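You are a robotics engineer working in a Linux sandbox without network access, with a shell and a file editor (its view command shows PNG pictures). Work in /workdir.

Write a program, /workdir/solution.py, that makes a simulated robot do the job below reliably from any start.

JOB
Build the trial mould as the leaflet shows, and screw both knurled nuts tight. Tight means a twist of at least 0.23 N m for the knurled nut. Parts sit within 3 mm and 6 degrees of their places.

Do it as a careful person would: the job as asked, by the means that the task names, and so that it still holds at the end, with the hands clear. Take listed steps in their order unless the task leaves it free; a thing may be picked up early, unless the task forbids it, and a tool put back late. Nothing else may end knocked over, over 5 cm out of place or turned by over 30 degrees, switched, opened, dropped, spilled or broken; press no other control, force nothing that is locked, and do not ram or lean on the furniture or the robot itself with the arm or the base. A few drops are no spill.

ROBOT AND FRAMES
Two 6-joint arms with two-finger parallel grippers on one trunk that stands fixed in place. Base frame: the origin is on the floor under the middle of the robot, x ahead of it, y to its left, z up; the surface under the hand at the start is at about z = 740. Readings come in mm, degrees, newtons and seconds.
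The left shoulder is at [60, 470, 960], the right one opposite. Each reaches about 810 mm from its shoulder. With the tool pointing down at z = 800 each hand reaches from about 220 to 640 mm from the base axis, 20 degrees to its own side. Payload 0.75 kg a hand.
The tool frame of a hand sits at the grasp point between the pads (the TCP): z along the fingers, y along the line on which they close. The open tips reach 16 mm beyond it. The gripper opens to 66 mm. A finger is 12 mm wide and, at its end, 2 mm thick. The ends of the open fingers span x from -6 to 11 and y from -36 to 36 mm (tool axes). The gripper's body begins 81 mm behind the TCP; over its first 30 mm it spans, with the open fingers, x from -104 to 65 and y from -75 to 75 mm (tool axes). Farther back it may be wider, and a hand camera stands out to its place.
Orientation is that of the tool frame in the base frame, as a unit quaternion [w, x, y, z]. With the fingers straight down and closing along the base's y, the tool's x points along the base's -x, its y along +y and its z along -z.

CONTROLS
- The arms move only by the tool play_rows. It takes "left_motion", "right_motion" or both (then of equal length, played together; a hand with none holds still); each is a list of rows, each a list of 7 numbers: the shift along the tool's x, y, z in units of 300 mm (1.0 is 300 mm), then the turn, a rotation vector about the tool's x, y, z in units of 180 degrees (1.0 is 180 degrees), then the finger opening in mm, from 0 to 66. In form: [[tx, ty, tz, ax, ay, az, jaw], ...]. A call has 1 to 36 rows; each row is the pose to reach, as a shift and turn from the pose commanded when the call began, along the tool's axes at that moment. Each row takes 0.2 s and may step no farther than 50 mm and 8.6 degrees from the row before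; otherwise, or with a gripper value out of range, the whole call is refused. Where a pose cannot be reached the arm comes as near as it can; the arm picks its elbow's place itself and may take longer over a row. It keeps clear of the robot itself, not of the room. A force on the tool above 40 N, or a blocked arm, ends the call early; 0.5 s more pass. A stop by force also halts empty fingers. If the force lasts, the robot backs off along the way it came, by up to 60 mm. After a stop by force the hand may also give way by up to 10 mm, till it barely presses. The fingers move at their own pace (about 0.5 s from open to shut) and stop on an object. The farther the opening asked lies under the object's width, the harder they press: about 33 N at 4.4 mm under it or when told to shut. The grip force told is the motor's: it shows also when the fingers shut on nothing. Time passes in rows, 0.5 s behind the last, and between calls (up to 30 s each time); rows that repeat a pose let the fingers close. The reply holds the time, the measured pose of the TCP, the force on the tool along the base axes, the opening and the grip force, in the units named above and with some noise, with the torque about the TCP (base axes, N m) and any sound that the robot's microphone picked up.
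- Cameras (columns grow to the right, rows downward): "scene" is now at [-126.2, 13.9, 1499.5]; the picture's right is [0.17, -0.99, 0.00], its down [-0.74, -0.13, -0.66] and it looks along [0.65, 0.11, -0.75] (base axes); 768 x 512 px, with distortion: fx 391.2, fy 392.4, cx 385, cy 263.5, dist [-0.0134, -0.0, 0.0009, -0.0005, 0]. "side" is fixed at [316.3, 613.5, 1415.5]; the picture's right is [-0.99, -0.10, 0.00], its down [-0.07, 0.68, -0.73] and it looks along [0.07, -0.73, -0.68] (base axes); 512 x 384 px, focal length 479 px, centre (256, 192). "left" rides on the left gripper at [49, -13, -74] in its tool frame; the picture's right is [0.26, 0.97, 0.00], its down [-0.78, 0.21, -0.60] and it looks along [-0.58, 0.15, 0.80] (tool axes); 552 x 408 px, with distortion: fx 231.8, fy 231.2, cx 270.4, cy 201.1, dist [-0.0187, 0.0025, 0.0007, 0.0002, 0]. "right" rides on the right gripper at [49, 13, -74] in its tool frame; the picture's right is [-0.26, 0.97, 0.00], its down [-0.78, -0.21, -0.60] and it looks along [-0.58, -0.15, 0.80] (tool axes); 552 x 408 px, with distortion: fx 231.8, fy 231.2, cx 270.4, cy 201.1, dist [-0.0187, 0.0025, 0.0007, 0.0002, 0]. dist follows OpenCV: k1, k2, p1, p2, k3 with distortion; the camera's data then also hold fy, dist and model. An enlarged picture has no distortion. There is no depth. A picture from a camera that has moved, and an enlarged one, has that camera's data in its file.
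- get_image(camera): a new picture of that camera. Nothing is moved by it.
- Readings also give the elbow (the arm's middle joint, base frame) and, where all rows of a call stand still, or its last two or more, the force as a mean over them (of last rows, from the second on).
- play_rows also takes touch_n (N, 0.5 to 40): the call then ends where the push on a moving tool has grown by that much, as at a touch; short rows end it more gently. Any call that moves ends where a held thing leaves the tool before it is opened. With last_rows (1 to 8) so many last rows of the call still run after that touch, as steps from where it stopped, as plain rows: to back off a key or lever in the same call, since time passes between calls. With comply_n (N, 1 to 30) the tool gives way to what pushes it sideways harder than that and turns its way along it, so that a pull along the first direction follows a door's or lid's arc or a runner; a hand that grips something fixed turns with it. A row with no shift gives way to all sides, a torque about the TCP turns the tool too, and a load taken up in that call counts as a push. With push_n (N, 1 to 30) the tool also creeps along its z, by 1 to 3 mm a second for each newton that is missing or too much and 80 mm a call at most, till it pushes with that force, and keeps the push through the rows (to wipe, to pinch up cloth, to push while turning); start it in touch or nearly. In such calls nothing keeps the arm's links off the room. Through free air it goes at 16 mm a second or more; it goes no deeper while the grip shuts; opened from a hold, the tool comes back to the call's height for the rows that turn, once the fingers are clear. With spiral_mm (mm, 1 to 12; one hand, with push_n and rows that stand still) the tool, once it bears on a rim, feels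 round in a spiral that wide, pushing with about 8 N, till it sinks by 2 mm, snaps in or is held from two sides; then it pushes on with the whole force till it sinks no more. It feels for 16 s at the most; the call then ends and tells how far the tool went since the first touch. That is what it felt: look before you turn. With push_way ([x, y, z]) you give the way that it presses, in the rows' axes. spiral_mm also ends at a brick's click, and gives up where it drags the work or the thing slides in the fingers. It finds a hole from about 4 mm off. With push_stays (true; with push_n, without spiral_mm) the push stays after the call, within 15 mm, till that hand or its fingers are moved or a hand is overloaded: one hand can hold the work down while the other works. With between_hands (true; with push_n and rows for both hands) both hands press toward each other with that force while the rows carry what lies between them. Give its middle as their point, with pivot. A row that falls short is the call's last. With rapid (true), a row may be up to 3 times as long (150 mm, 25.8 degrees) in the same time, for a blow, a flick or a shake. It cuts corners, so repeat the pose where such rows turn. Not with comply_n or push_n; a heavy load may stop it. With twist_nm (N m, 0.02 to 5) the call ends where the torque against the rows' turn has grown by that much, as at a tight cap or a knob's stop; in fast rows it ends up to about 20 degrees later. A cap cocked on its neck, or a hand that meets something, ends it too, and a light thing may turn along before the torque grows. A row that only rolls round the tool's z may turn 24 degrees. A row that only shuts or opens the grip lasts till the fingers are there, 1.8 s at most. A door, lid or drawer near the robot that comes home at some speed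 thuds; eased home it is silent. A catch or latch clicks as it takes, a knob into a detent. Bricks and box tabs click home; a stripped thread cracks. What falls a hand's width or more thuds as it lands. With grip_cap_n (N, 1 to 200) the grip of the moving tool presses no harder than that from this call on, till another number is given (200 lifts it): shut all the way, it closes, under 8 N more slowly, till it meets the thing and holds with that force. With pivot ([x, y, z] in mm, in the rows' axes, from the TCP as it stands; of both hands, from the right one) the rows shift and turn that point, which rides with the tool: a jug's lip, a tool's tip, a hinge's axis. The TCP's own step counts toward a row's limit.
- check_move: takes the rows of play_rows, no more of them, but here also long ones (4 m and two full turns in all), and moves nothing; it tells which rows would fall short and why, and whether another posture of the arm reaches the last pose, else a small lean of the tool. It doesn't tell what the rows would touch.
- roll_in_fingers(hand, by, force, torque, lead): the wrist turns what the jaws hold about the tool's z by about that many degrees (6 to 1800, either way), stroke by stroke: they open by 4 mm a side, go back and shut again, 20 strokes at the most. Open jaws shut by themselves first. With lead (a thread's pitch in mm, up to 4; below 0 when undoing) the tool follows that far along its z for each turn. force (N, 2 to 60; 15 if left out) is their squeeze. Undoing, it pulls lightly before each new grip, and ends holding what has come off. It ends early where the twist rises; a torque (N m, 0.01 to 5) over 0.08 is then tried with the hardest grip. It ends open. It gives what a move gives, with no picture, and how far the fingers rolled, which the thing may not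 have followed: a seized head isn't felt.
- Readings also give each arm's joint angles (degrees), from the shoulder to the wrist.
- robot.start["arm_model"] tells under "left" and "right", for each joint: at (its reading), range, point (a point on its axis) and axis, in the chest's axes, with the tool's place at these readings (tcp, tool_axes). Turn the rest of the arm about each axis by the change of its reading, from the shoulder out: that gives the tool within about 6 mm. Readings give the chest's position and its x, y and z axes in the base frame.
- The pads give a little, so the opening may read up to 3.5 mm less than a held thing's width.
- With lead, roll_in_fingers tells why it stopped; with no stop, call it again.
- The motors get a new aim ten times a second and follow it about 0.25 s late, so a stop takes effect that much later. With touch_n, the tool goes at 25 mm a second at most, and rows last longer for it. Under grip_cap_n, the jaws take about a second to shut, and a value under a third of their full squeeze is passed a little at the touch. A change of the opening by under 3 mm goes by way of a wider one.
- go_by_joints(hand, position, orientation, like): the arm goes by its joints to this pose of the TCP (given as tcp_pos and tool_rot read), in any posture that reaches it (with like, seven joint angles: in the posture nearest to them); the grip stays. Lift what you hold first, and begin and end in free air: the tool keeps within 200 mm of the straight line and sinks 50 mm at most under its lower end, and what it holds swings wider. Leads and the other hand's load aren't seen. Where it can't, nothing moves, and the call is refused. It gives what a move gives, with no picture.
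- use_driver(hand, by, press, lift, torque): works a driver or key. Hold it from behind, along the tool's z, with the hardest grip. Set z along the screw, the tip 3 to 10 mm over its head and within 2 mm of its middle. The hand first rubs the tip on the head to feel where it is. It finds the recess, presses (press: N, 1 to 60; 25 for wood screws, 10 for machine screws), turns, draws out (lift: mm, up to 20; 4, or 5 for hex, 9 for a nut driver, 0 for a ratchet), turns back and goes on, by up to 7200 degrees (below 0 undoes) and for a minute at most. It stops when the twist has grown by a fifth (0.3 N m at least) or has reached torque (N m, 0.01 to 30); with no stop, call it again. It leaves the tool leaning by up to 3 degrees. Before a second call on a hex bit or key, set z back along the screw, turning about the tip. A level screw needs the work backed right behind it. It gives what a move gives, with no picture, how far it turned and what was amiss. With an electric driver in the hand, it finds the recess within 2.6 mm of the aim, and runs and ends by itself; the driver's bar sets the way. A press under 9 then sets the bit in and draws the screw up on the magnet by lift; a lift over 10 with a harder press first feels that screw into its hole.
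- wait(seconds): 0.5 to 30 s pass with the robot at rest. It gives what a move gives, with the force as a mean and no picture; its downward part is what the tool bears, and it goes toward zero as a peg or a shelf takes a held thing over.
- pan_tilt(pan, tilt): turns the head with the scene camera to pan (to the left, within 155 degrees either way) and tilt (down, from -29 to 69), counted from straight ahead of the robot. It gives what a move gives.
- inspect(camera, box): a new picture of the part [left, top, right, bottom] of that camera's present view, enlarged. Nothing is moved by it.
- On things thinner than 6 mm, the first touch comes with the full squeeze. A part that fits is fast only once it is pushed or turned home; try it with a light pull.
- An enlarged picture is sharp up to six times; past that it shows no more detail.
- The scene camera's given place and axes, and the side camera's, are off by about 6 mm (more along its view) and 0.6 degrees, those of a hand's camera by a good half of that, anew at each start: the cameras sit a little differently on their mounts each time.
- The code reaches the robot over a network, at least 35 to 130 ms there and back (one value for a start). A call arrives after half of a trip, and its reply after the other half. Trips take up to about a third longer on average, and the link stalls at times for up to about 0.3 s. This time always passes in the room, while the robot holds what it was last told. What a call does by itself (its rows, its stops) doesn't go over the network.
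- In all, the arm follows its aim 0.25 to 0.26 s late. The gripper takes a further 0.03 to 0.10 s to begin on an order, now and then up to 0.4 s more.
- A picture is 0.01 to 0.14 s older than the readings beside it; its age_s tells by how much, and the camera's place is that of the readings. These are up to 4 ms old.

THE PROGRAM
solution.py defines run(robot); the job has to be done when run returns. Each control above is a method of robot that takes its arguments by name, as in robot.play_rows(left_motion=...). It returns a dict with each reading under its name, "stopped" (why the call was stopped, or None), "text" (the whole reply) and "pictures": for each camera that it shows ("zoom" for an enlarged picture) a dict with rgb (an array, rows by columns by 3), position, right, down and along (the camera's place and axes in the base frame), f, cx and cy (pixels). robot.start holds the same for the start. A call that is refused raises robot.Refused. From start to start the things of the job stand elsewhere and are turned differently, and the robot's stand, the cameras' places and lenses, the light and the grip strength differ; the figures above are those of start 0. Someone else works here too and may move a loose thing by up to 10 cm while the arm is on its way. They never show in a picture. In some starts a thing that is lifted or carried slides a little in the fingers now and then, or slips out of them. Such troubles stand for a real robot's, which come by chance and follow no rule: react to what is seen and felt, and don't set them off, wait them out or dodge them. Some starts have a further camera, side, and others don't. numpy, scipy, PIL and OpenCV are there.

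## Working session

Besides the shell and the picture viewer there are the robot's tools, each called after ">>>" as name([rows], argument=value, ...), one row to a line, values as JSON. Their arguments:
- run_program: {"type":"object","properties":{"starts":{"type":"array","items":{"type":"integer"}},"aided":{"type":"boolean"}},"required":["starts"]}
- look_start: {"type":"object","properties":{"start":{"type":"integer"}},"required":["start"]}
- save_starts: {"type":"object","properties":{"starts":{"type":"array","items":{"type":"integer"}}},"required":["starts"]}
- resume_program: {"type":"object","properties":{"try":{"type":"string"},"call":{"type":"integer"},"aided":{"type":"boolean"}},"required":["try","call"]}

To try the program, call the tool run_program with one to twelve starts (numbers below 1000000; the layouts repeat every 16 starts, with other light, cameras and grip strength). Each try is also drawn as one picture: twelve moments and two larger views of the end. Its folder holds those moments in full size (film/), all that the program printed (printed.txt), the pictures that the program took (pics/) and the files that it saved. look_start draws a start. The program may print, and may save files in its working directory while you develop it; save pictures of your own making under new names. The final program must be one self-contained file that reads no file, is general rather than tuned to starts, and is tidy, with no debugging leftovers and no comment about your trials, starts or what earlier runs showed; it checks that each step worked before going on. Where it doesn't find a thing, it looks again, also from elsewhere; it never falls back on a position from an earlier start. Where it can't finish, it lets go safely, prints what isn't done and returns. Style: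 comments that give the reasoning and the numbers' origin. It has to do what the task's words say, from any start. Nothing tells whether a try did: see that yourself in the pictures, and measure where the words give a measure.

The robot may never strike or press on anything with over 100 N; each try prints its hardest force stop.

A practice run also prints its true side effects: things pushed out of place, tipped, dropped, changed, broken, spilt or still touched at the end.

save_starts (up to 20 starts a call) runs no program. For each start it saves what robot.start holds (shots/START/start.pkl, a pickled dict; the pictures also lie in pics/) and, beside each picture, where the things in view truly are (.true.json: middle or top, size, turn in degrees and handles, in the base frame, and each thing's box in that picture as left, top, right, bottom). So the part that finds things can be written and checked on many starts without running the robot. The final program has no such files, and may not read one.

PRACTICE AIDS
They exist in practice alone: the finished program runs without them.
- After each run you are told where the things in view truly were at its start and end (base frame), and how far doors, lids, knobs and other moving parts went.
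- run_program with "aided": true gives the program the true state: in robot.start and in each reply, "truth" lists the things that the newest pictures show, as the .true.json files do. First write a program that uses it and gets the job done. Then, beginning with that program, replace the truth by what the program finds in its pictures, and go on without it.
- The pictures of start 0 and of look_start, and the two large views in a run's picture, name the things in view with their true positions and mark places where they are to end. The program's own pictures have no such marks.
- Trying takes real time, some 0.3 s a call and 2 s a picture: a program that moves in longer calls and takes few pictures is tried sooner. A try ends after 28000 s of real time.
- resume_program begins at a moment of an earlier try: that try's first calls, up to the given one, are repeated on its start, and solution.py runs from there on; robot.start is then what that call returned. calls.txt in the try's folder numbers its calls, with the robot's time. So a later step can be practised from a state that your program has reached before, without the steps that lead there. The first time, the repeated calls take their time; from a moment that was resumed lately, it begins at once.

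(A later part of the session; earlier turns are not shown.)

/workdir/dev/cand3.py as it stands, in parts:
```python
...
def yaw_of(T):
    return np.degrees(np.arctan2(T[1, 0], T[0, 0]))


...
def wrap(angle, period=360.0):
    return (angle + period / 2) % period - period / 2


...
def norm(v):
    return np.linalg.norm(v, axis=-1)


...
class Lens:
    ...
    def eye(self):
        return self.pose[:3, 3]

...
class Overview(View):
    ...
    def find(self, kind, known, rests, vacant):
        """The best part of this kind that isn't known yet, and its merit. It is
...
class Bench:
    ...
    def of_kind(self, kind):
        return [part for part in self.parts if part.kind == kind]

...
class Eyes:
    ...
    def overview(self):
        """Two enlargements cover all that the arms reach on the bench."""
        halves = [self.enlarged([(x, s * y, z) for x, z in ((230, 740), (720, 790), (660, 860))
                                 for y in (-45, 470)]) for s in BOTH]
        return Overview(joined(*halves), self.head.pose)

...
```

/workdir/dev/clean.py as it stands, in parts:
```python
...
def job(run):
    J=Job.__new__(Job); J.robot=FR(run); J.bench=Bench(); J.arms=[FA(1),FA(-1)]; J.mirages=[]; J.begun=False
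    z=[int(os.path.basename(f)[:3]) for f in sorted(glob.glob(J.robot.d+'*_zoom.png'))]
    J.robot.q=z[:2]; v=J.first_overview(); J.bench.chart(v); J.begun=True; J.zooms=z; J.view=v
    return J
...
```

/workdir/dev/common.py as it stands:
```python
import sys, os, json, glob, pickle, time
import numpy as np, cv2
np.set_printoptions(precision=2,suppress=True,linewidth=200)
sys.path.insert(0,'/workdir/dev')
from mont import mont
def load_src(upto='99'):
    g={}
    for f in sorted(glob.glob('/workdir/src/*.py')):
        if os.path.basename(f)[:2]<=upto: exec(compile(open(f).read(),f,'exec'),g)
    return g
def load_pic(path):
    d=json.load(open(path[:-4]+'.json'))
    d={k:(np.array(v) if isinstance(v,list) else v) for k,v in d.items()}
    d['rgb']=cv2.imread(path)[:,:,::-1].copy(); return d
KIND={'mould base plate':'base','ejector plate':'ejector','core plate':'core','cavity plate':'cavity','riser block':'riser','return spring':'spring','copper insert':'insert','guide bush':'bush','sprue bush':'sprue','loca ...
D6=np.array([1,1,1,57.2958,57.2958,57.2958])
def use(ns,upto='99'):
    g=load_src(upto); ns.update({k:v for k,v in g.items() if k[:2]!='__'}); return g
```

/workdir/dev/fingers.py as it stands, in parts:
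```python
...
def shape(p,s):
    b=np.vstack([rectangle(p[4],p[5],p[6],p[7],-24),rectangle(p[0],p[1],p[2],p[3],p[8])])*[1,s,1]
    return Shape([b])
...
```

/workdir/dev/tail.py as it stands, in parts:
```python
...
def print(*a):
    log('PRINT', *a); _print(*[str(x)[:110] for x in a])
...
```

```bash
cd /workdir; python - <<'E'
import glob,cv2,numpy as np,os
tiles=[]
for d in sorted(glob.glob('runs/054_start*')+glob.glob('runs/055_start*')):
    fs=sorted(glob.glob(d+'/pics/*zoom.png'),key=lambda f:int(os.path.basename(f).split('_')[0]))
    im=cv2.imread(fs[-1]); h,w=im.shape[:2]; s=min(420/w,320/h); im=cv2.resize(im,None,fx=s,fy=s,interpolation=cv2.INTER_AREA)
    t=np.zeros((320,420,3),np.uint8); t[:im.shape[0],:im.shape[1]]=im[:320,:420]
    cv2.putText(t,d[-3:],(5,20),0,0.7,(0,255,255),2); tiles.append(t)
cv2.imwrite('/tmp/zends.png',np.vstack([np.hstack(tiles[i:i+4]) for i in (0,4,8)]))
E
```

```text
(no output)
```

View /tmp/zends.png

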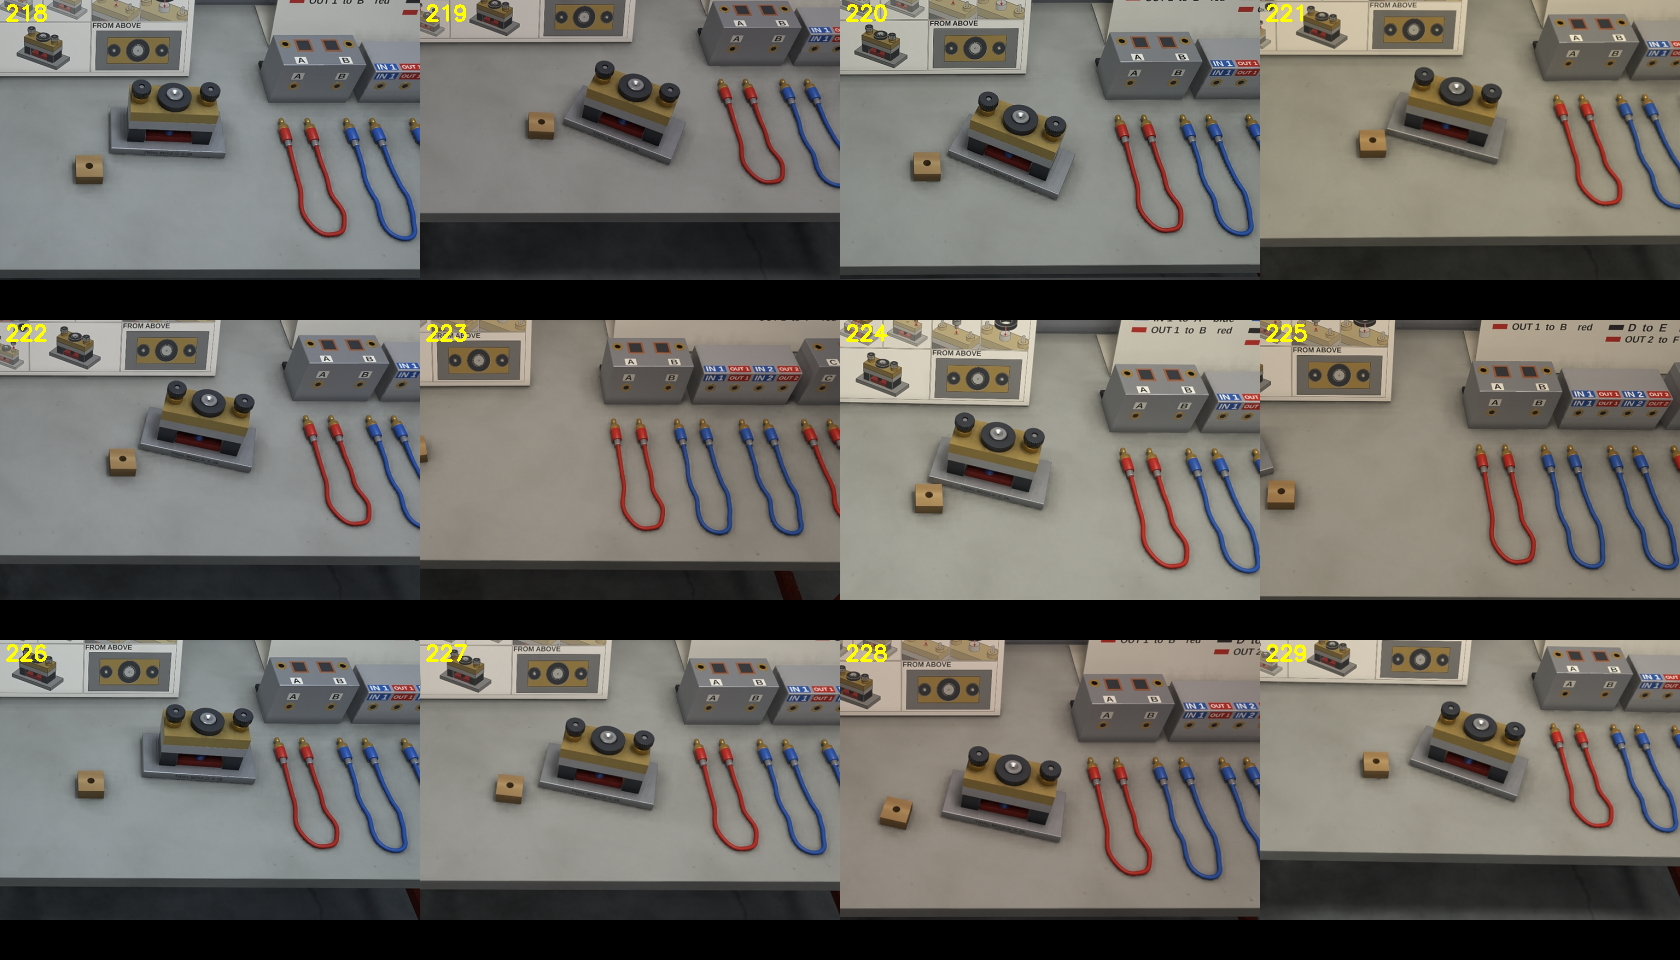

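View /tmp/ends.png

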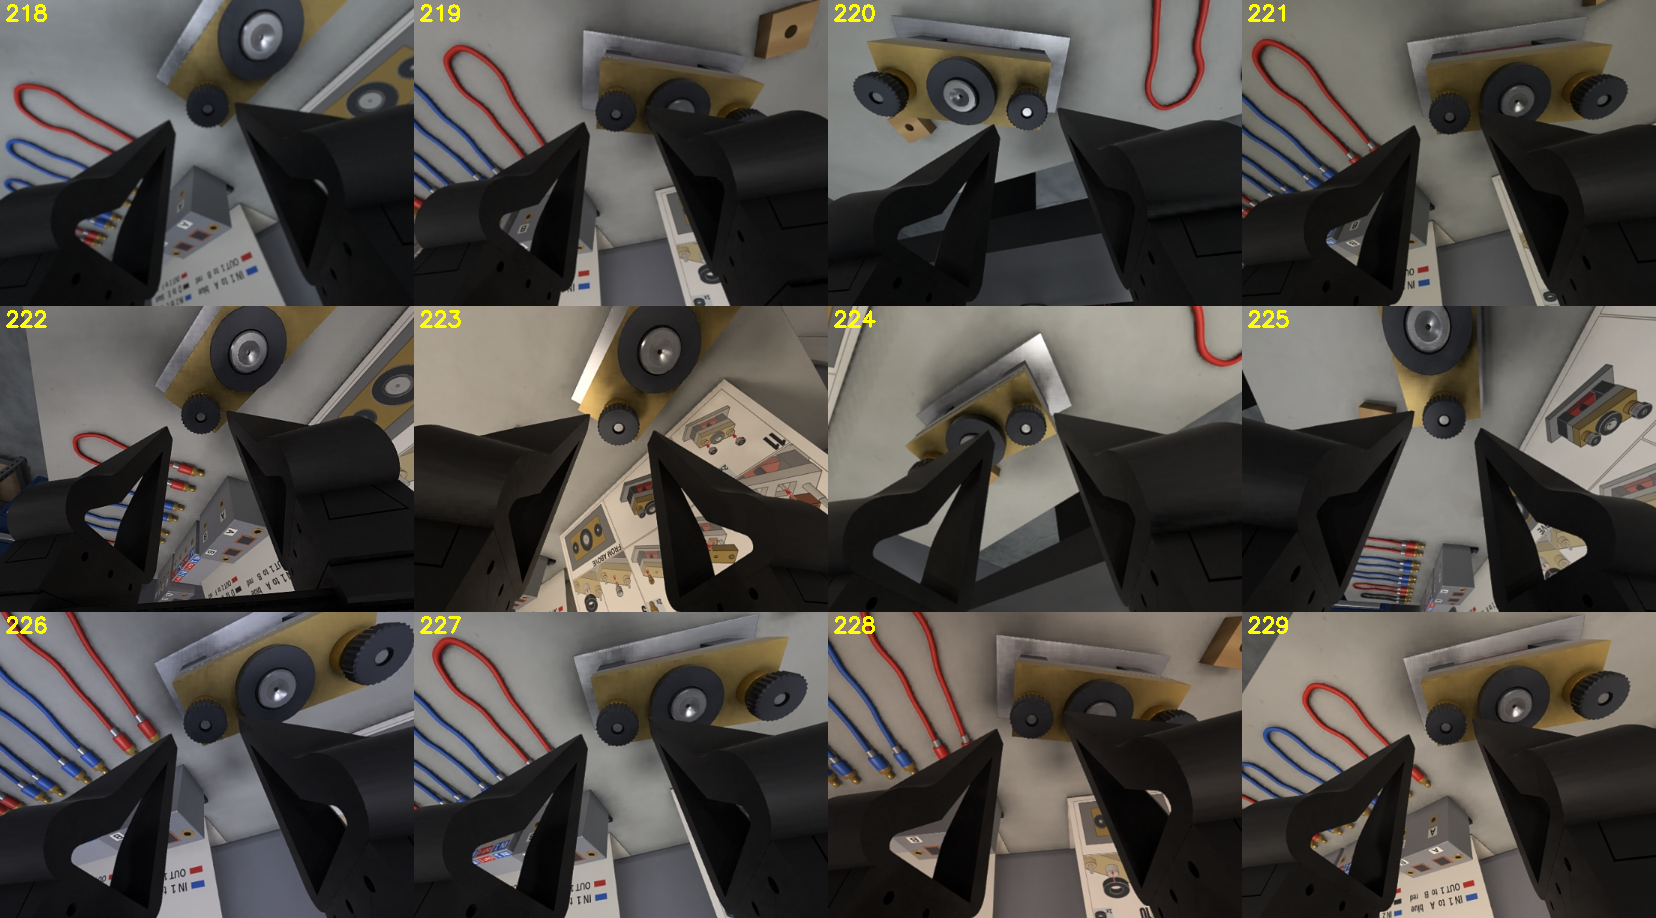

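```bash
cd /workdir; python - <<'E'
import glob,cv2,numpy as np,os
def z(d):
    return sorted(glob.glob(d+'/pics/*zoom.png'),key=lambda f:int(os.path.basename(f).split('_')[0]))
rows=[]
for d in ['runs/055_start228','runs/054_start222','runs/054_start223']:
    fs=z(d); print(d,[os.path.basename(f)[:3] for f in fs])
    pairs=[fs[i:i+2] for i in range(0,len(fs)-1,2)]
    t=[]
    for p in pairs[-5:] if len(pairs)<=5 else [pairs[0]]+pairs[-4:]:
        f=p[1] if '228' in d else p[0]
        im=cv2.resize(cv2.imread(f),(400,267),interpolation=cv2.INTER_AREA); cv2.putText(im,d[-3:]+' '+os.path.basename(f)[:3],(5,20),0,0.6,(0,0,255),2); t.append(im)
    t+=[np.zeros((267,400,3),np.uint8)]*(5-len(t)); rows.append(np.hstack(t))
cv2.imwrite('/tmp/z3.png',np.vstack(rows))
E
```

```text
runs/055_start228 ['008', '009', '017', '018', '776', '777']
runs/054_start222 ['008', '009', '466', '467', '495', '496', '813', '814']
runs/054_start223 ['008', '009', '532', '533', '811', '812']
```

View /tmp/z3.png

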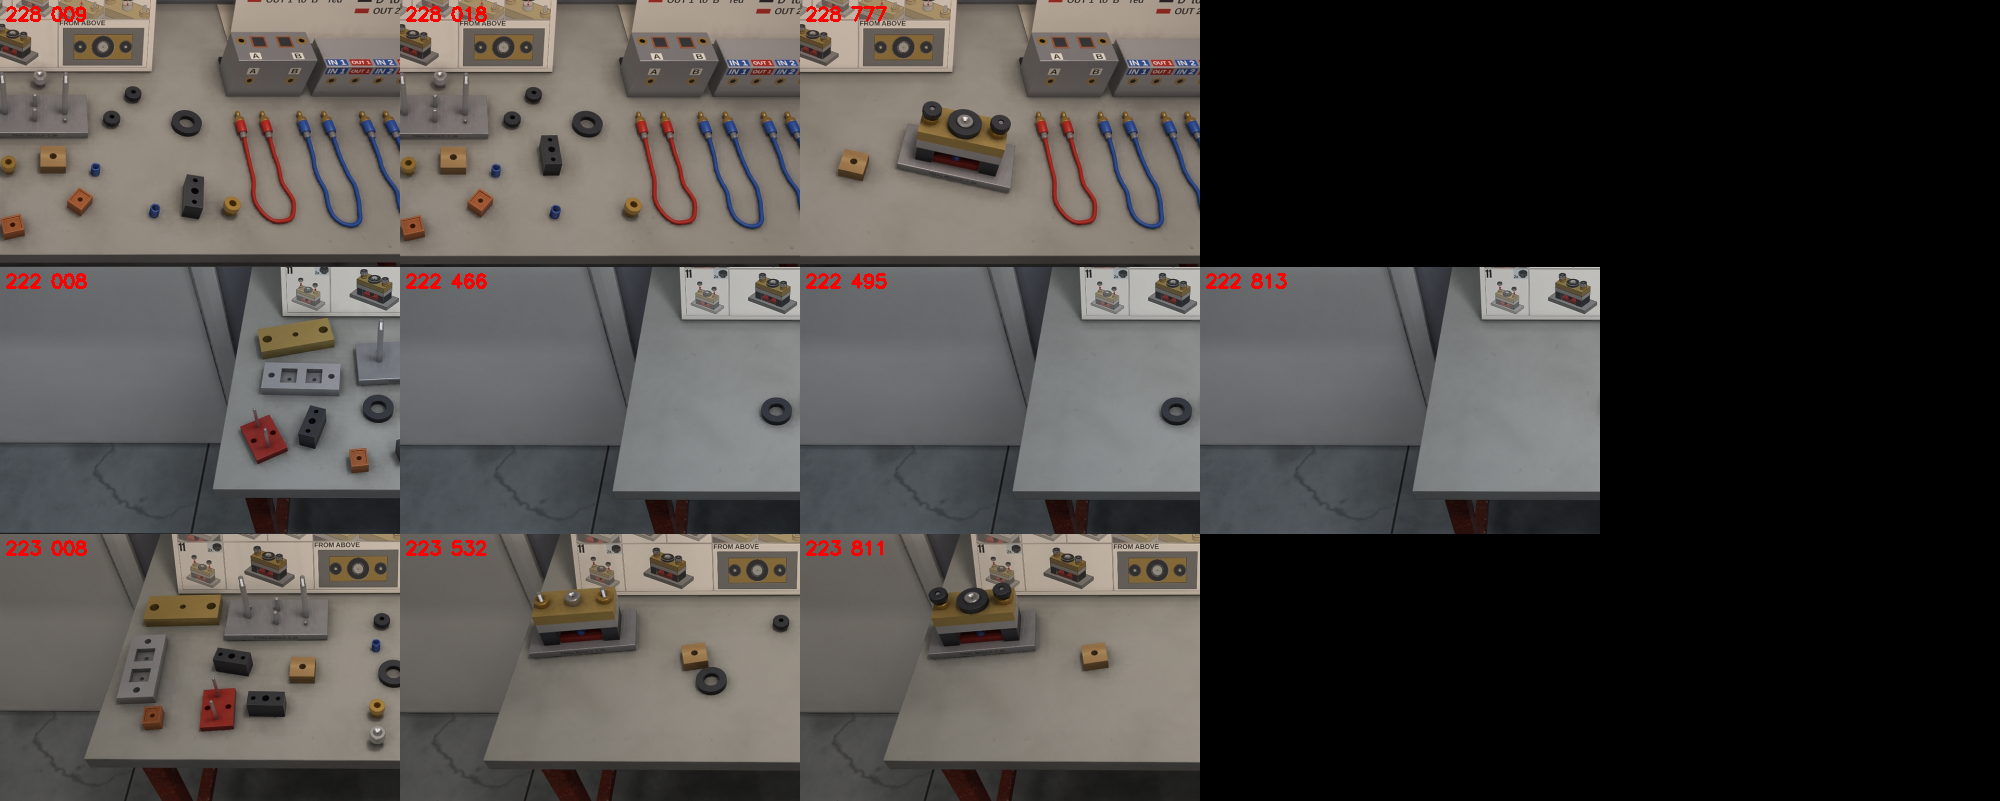

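```bash
cd /workdir; cat dev/clean.py | head -40; python - <<'E'
import glob,cv2,numpy as np,os
def z(d):
    return sorted(glob.glob(d+'/pics/*zoom.png'),key=lambda f:int(os.path.basename(f).split('_')[0]))
fs=z('runs/054_start222')
t=[cv2.resize(cv2.imread(f),(600,400),interpolation=cv2.INTER_AREA) for f in (fs[3],fs[5],fs[7])]
cv2.imwrite('/tmp/z4.png',np.hstack(t))
E
```

```text
# clean.py: rebuilds the chart of a run from its pictures
import sys; sys.path.insert(0,'/workdir/dev')
from common import *
g=use(globals())
class FA(Arm):
    def __init__(s,side): s.shoulder=np.array([60,470.*side,960]); s.hand='LR'[side<0]; s.side=side
class FR:
    def __init__(s,run): s.d='/workdir/runs/%s/pics/'%run; s.q=[]
    def pan_tilt(s,**k): pass
    def get_image(s,camera):
        p=load_pic(sorted(glob.glob(s.d+'*_scene.png'))[1]); return {'pictures':{camera:p}}
    def inspect(s,**k): return {'pictures':{'zoom':load_pic(s.d+'%03d_zoom.png'%s.q.pop(0))}}
def job(run):
    J=Job.__new__(Job); J.robot=FR(run); J.bench=Bench(); J.arms=[FA(1),FA(-1)]; J.mirages=[]; J.begun=False
    z=[int(os.path.basename(f)[:3]) for f in sorted(glob.glob(J.robot.d+'*_zoom.png'))]
    J.robot.q=z[:2]; v=J.first_overview(); J.bench.chart(v); J.begun=True; J.zooms=z; J.view=v
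    return J
def show(b,keep=None):
    H=b.relief().grown[0]; im=np.full(H.shape+(3,),255,np.uint8); im[b.free]=(200,255,200)
    if keep is not None: im[keep]=(255,220,170)
    im[H>0]=np.c_[H[H>0],np.full((H>0).sum(),60),255-H[H>0]]
    for s in(1,-1): cv2.circle(im,(700+s*470,-40),545,(150,150,150),2)
    return im[::-1,::-1][100:720,220:1250].copy()
```

View /tmp/z4.png

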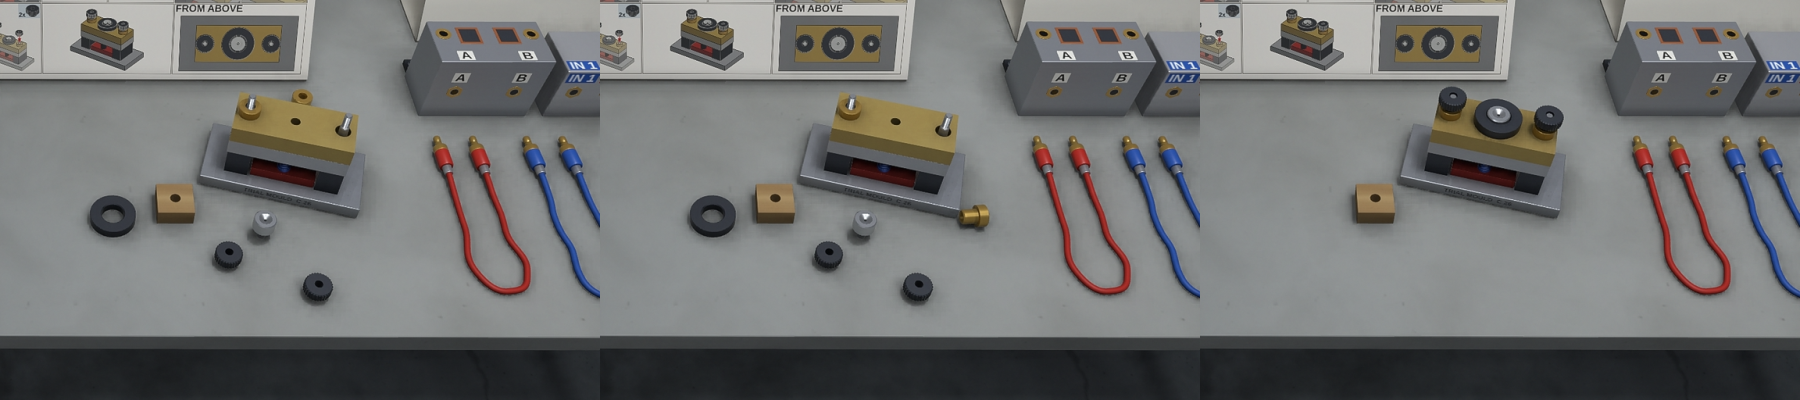

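```bash
cd /workdir; sed -n 2528,2614p solution.py
```

```text
    def survey(self):
        """Finds out anew where everything is, with the head and then from above.
        Returns the head's view."""
        bench = self.bench
        self.clear_hands()
        view = self.overview()
        self.check_parts(view)
        self.find_lacking(view, self.SURE)
        for yaw in (0, 40, -40):
            if self.fitting and bench.step and bench.step.kind in bench.lacking:
                self.look_at_seat(yaw)
                self.fitting = not self.check_seat(self.builder, self.SEATED)
        self.find_lacking(view, self.FOUND, self.LIKELY)
        for any_view in [view] + self.search():
            # A faint likeness is better than none, and is checked before any grip.
            if bench.step_lacks:
                self.find_lacking(any_view, self.FOUND, self.FOUND)
        if bench.step_lacks:
            self.mirages.clear()
        return view

    def block_in_place(self):
        """Whether the wooden block, which a falling part may knock aside, is safely
        within the 50 mm and 30 degrees allowed; if not, takes a step to that end."""
        view = self.survey()
        for block in self.bench.of_kind("block") if self.block_home else []:
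            home, grain = self.block_home
            turns = sorted((block.pose @ upright(0, 0, 0, yaw) for yaw in range(0, 360, 90)),
                           key=lambda pose: norm(gap(home, pose)[3:]))
            # The grain agrees by 0.99 the right way round and by under 0.5 otherwise;
            # where it is hidden, the least turn is taken.
            block.pose = max(turns, key=lambda pose: max(0.7, view.grain(pose) @ grain))
            shift, twist = norm(gap(home, block.pose).reshape(2, 3))
            self.block_astray = shift > 44 or np.degrees(twist) > 25
            if not self.block_astray:
                break
            if way_back := Planner(self.bench, block, cramped=True).back_to(self.arms, home):
                self.carry(block, way_back)
                return False
            # No one grip suits both places, so it needs a fresh one on the way.
            self.set_aside(block, footprint([block], 10), far_cost=12)
            raise Trouble(f"the {block.name} can't be put back in one move")
        return True

    def build(self):
        """Goes on till the leaflet is through, or one of its steps has met with twenty
        troubles. A step takes two or three moves; ten each would be going round in circles."""
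        troubles, surveyed = collections.Counter(), []
        for _ in range(10 * len(STEPS)):
            try:
                if not self.begun:
                    self.begin()
                if surveyed != self.bench.lacking or self.bench.step_lacks:
                    self.survey()
                    surveyed = self.bench.lacking
                if self.bench.step:
                    self.advance()
                elif self.block_in_place():
                    return
            except Trouble as trouble:
                print(f"Looking again: {trouble}.")
                troubles[self.bench.step] += 1
                surveyed = None
                if troubles[self.bench.step] == 20:
                    return

    def finish(self):
        for _ in range(3):
            try:
                self.clear_hands()
                break
            except Trouble as trouble:
                print(f"While clearing the hands: {trouble}.")
        left = [KINDS[step.kind].name for step in STEPS[max(0, len(self.bench.mould) - 1):]]
        print(f"Not fitted: {', '.join(left)}." if left else "The mould is built, its nuts tight.")
        if self.block_astray:
            print("The wooden block is not back in its place.")


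def run(robot):
    job = Job(robot)
    try:
        job.build()
    except Exception as error:      # whatever it was, the hands still have to let go safely
        print(f"Stopped by {error!r}.")
    job.finish()
```

```bash
cd /workdir; grep -n "def begin" -A26 solution.py; grep -n "def overview" -A14 solution.py; grep -n "def first_overview" -A34 solution.py; grep -n "def find_lacking" -A24 solution.py
```

```text
2517:    def begin(self):
2518-        for arm in self.arms:
2519-            arm.follow(np.linspace(arm.q, inverse(arm.shoulder, arm.parking), 8)[1:])
2520-            arm.resync()
2521-        view = self.first_overview()
2522-        self.bench.chart(view)
2523-        if self.search():
2524-            self.bench.chart(view)
2525-        for block in self.bench.of_kind("block"):
2526-            self.block_home = block.pose, view.grain(block.pose)
2527-        self.begun = True
2528-
2529-    def survey(self):
2530-        """Finds out anew where everything is, with the head and then from above.
2531-        Returns the head's view."""
2532-        bench = self.bench
2533-        self.clear_hands()
2534-        view = self.overview()
2535-        self.check_parts(view)
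2536-        self.find_lacking(view, self.SURE)
2537-        for yaw in (0, 40, -40):
2538-            if self.fitting and bench.step and bench.step.kind in bench.lacking:
2539-                self.look_at_seat(yaw)
2540-                self.fitting = not self.check_seat(self.builder, self.SEATED)
2541-        self.find_lacking(view, self.FOUND, self.LIKELY)
2542-        for any_view in [view] + self.search():
2543-            # A faint likeness is better than none, and is checked before any grip.
1778:    def overview(self):
1779-        """Two enlargements cover all that the arms reach on the bench."""
1780-        halves = [self.enlarged([(x, s * y, z) for x, z in ((230, 740), (720, 790), (660, 860))
1781-                                 for y in (-45, 470)]) for s in BOTH]
1782-        return Overview(joined(*halves), self.head.pose)
1783-
1784-    def forget(self, part):
1785-        self.bench.parts.remove(part)
1786-        self.mirages.append(part)
1787-
1788-    def find_lacking(self, view, least, least_askew=None):
1789-        """Adds the lacking parts that an overview shows with at least this merit,
1790-        or askew with that one. Till the work has begun, none can have fallen."""
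1791-        bench = self.bench
1792-
1816:    def first_overview(self):
1817-        """Finds the parts as they stand at the start, and returns the view."""
1818-        self.robot.pan_tilt(pan=0, tilt=50)
1819-        picture = self.robot.get_image(camera="scene")["pictures"]["scene"]
1820-        self.head = Lens(picture, told_pose(picture))
1821-        view, parts = self.overview(), self.bench.parts
1822-        self.find_lacking(view, self.FOUND)
1823-        if not parts:
1824-            raise Trouble("no part is to be seen")
1825-        # The parts' sizes and heights show how the camera really stands.
1826-        camera = Free([view], view.eye, np.array([6, 6, 8, 0.5, 0.5, 0.5]))
1827-        for _ in range(2):
1828-            frees = [camera] + [p.sliding(15) for p in parts]
1829-            fine_fit([(view, p) for p in parts], frees, parts, 1)
1830-        for part in parts:
1831-            part.doubt = 1.0
1832-        self.head.pose = view.pose
1833-        return view
1834-
1835-    def refit(self, view, group, doubts):
1836-        """Slides parts, as one, to where an overview shows them, searching within
1837-        each of these doubts in turn. Returns how well they agree with it."""
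1838-        for doubt in doubts:
1839-            slide = group[0].sliding(doubt)
1840-            slide.members = group
1841-            coarse_fit([Trace(view, p, self.bench.parts) for p in group], slide, 1,
1842-                       1500 if doubt < 10 else 6000)
1843-        fine_fit([(view, p) for p in group], [slide], self.bench.parts, 1)
1844-        group[0].doubt = 1.0
1845-        return agreement([view], group, self.bench.parts)
1846-
1847-    def check_parts(self, view):
1848-        """Forgets the parts that an overview shows to be gone, or to be elsewhere."""
1849-        bench = self.bench
1850-        for part in bench.mould[:1] + [p for p in bench.parts if p not in bench.mould]:
1788:    def find_lacking(self, view, least, least_askew=None):
1789-        """Adds the lacking parts that an overview shows with at least this merit,
1790-        or askew with that one. Till the work has begun, none can have fallen."""
1791-        bench = self.bench
1792-
1793-        def best(kind, known):
1794-            rests = rests_of(kind) if self.begun else [np.eye(4)]
1795-            merit, part = view.find(kind, known, rests, bench.vacant)
1796-            if part and any(map(part.sunk_in, bench.parts)):
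1797-                merit = 0
1798-            if self.begun and least_askew and merit < self.SURE and kind != "base":
1799-                other = view.find_askew(kind, known, bench.relief(), bench.vacant)
1800-                if other[0] > max(merit, least_askew):
1801-                    return other[1]
1802-            return part if merit > least else None
1803-
1804-        for kind in bench.lacking:
1805-            passed = []
1806-            while (part := best(kind, bench.parts + passed)) and len(passed) < 4:
1807-                if all(m.kind != kind or norm(m.found_at - part.middle) > 4 for m in self.mirages):
1808-                    part.doubt, part.found_at = 3.0 if part.askew else 2.0, part.middle
1809-                    part.strayed = self.begun and kind != "base"
1810-                    bench.parts[:] = [p for p in bench.parts if not (p.strayed and p.sunk_in(part))]
1811-                    bench.parts.append(part)
1812-                    break
```

```bash
cd /workdir; cat > /tmp/blk.py <<'E'
import sys; sys.path.insert(0,'/workdir/dev')
from clean import *
import multiprocessing as mp
def f(run):
    J=job(run); b=J.bench.of_kind('block')[0]; home=b.pose.copy()
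    J.robot.q=J.zooms[-2:]; v=J.overview()
    m,p=v.find('block',[],[np.eye(4)],J.bench.vacant)
    return run, round(float(m),2), round(float(norm(p.pose[:2,3]-home[:2,3])),1), round(float(wrap(yaw_of(p.pose)-yaw_of(home),90)),1)
runs=[os.path.basename(d) for d in sorted(glob.glob('/workdir/runs/054_start*')+glob.glob('/workdir/runs/055_start*'))]
with mp.Pool(3) as P:
    for r in P.map(f,runs): print(r)
E
timeout 500 python /tmp/blk.py 2>&1 | tail -14; cmp solution.py dev/cand3.py && cmp solution.py runs/055_start229/solution.py && echo final-is-the-tested-file
```

```text
('054_start218', 0.85, 0.1, 0.0)
('054_start219', 0.83, 2.5, -3.6)
('054_start220', 0.84, 0.0, -0.4)
('054_start221', 0.85, 0.0, -0.2)
('054_start222', 0.88, 0.1, 0.2)
('054_start223', 0.9, 34.9, 11.1)
('055_start224', 0.85, 0.0, 0.1)
('055_start225', 0.86, 0.1, 0.1)
('055_start226', 0.85, 0.1, 0.2)
('055_start227', 0.92, 4.5, -6.3)
('055_start228', 0.89, 8.3, -15.2)
('055_start229', 0.84, 0.1, -0.2)
final-is-the-tested-file
```

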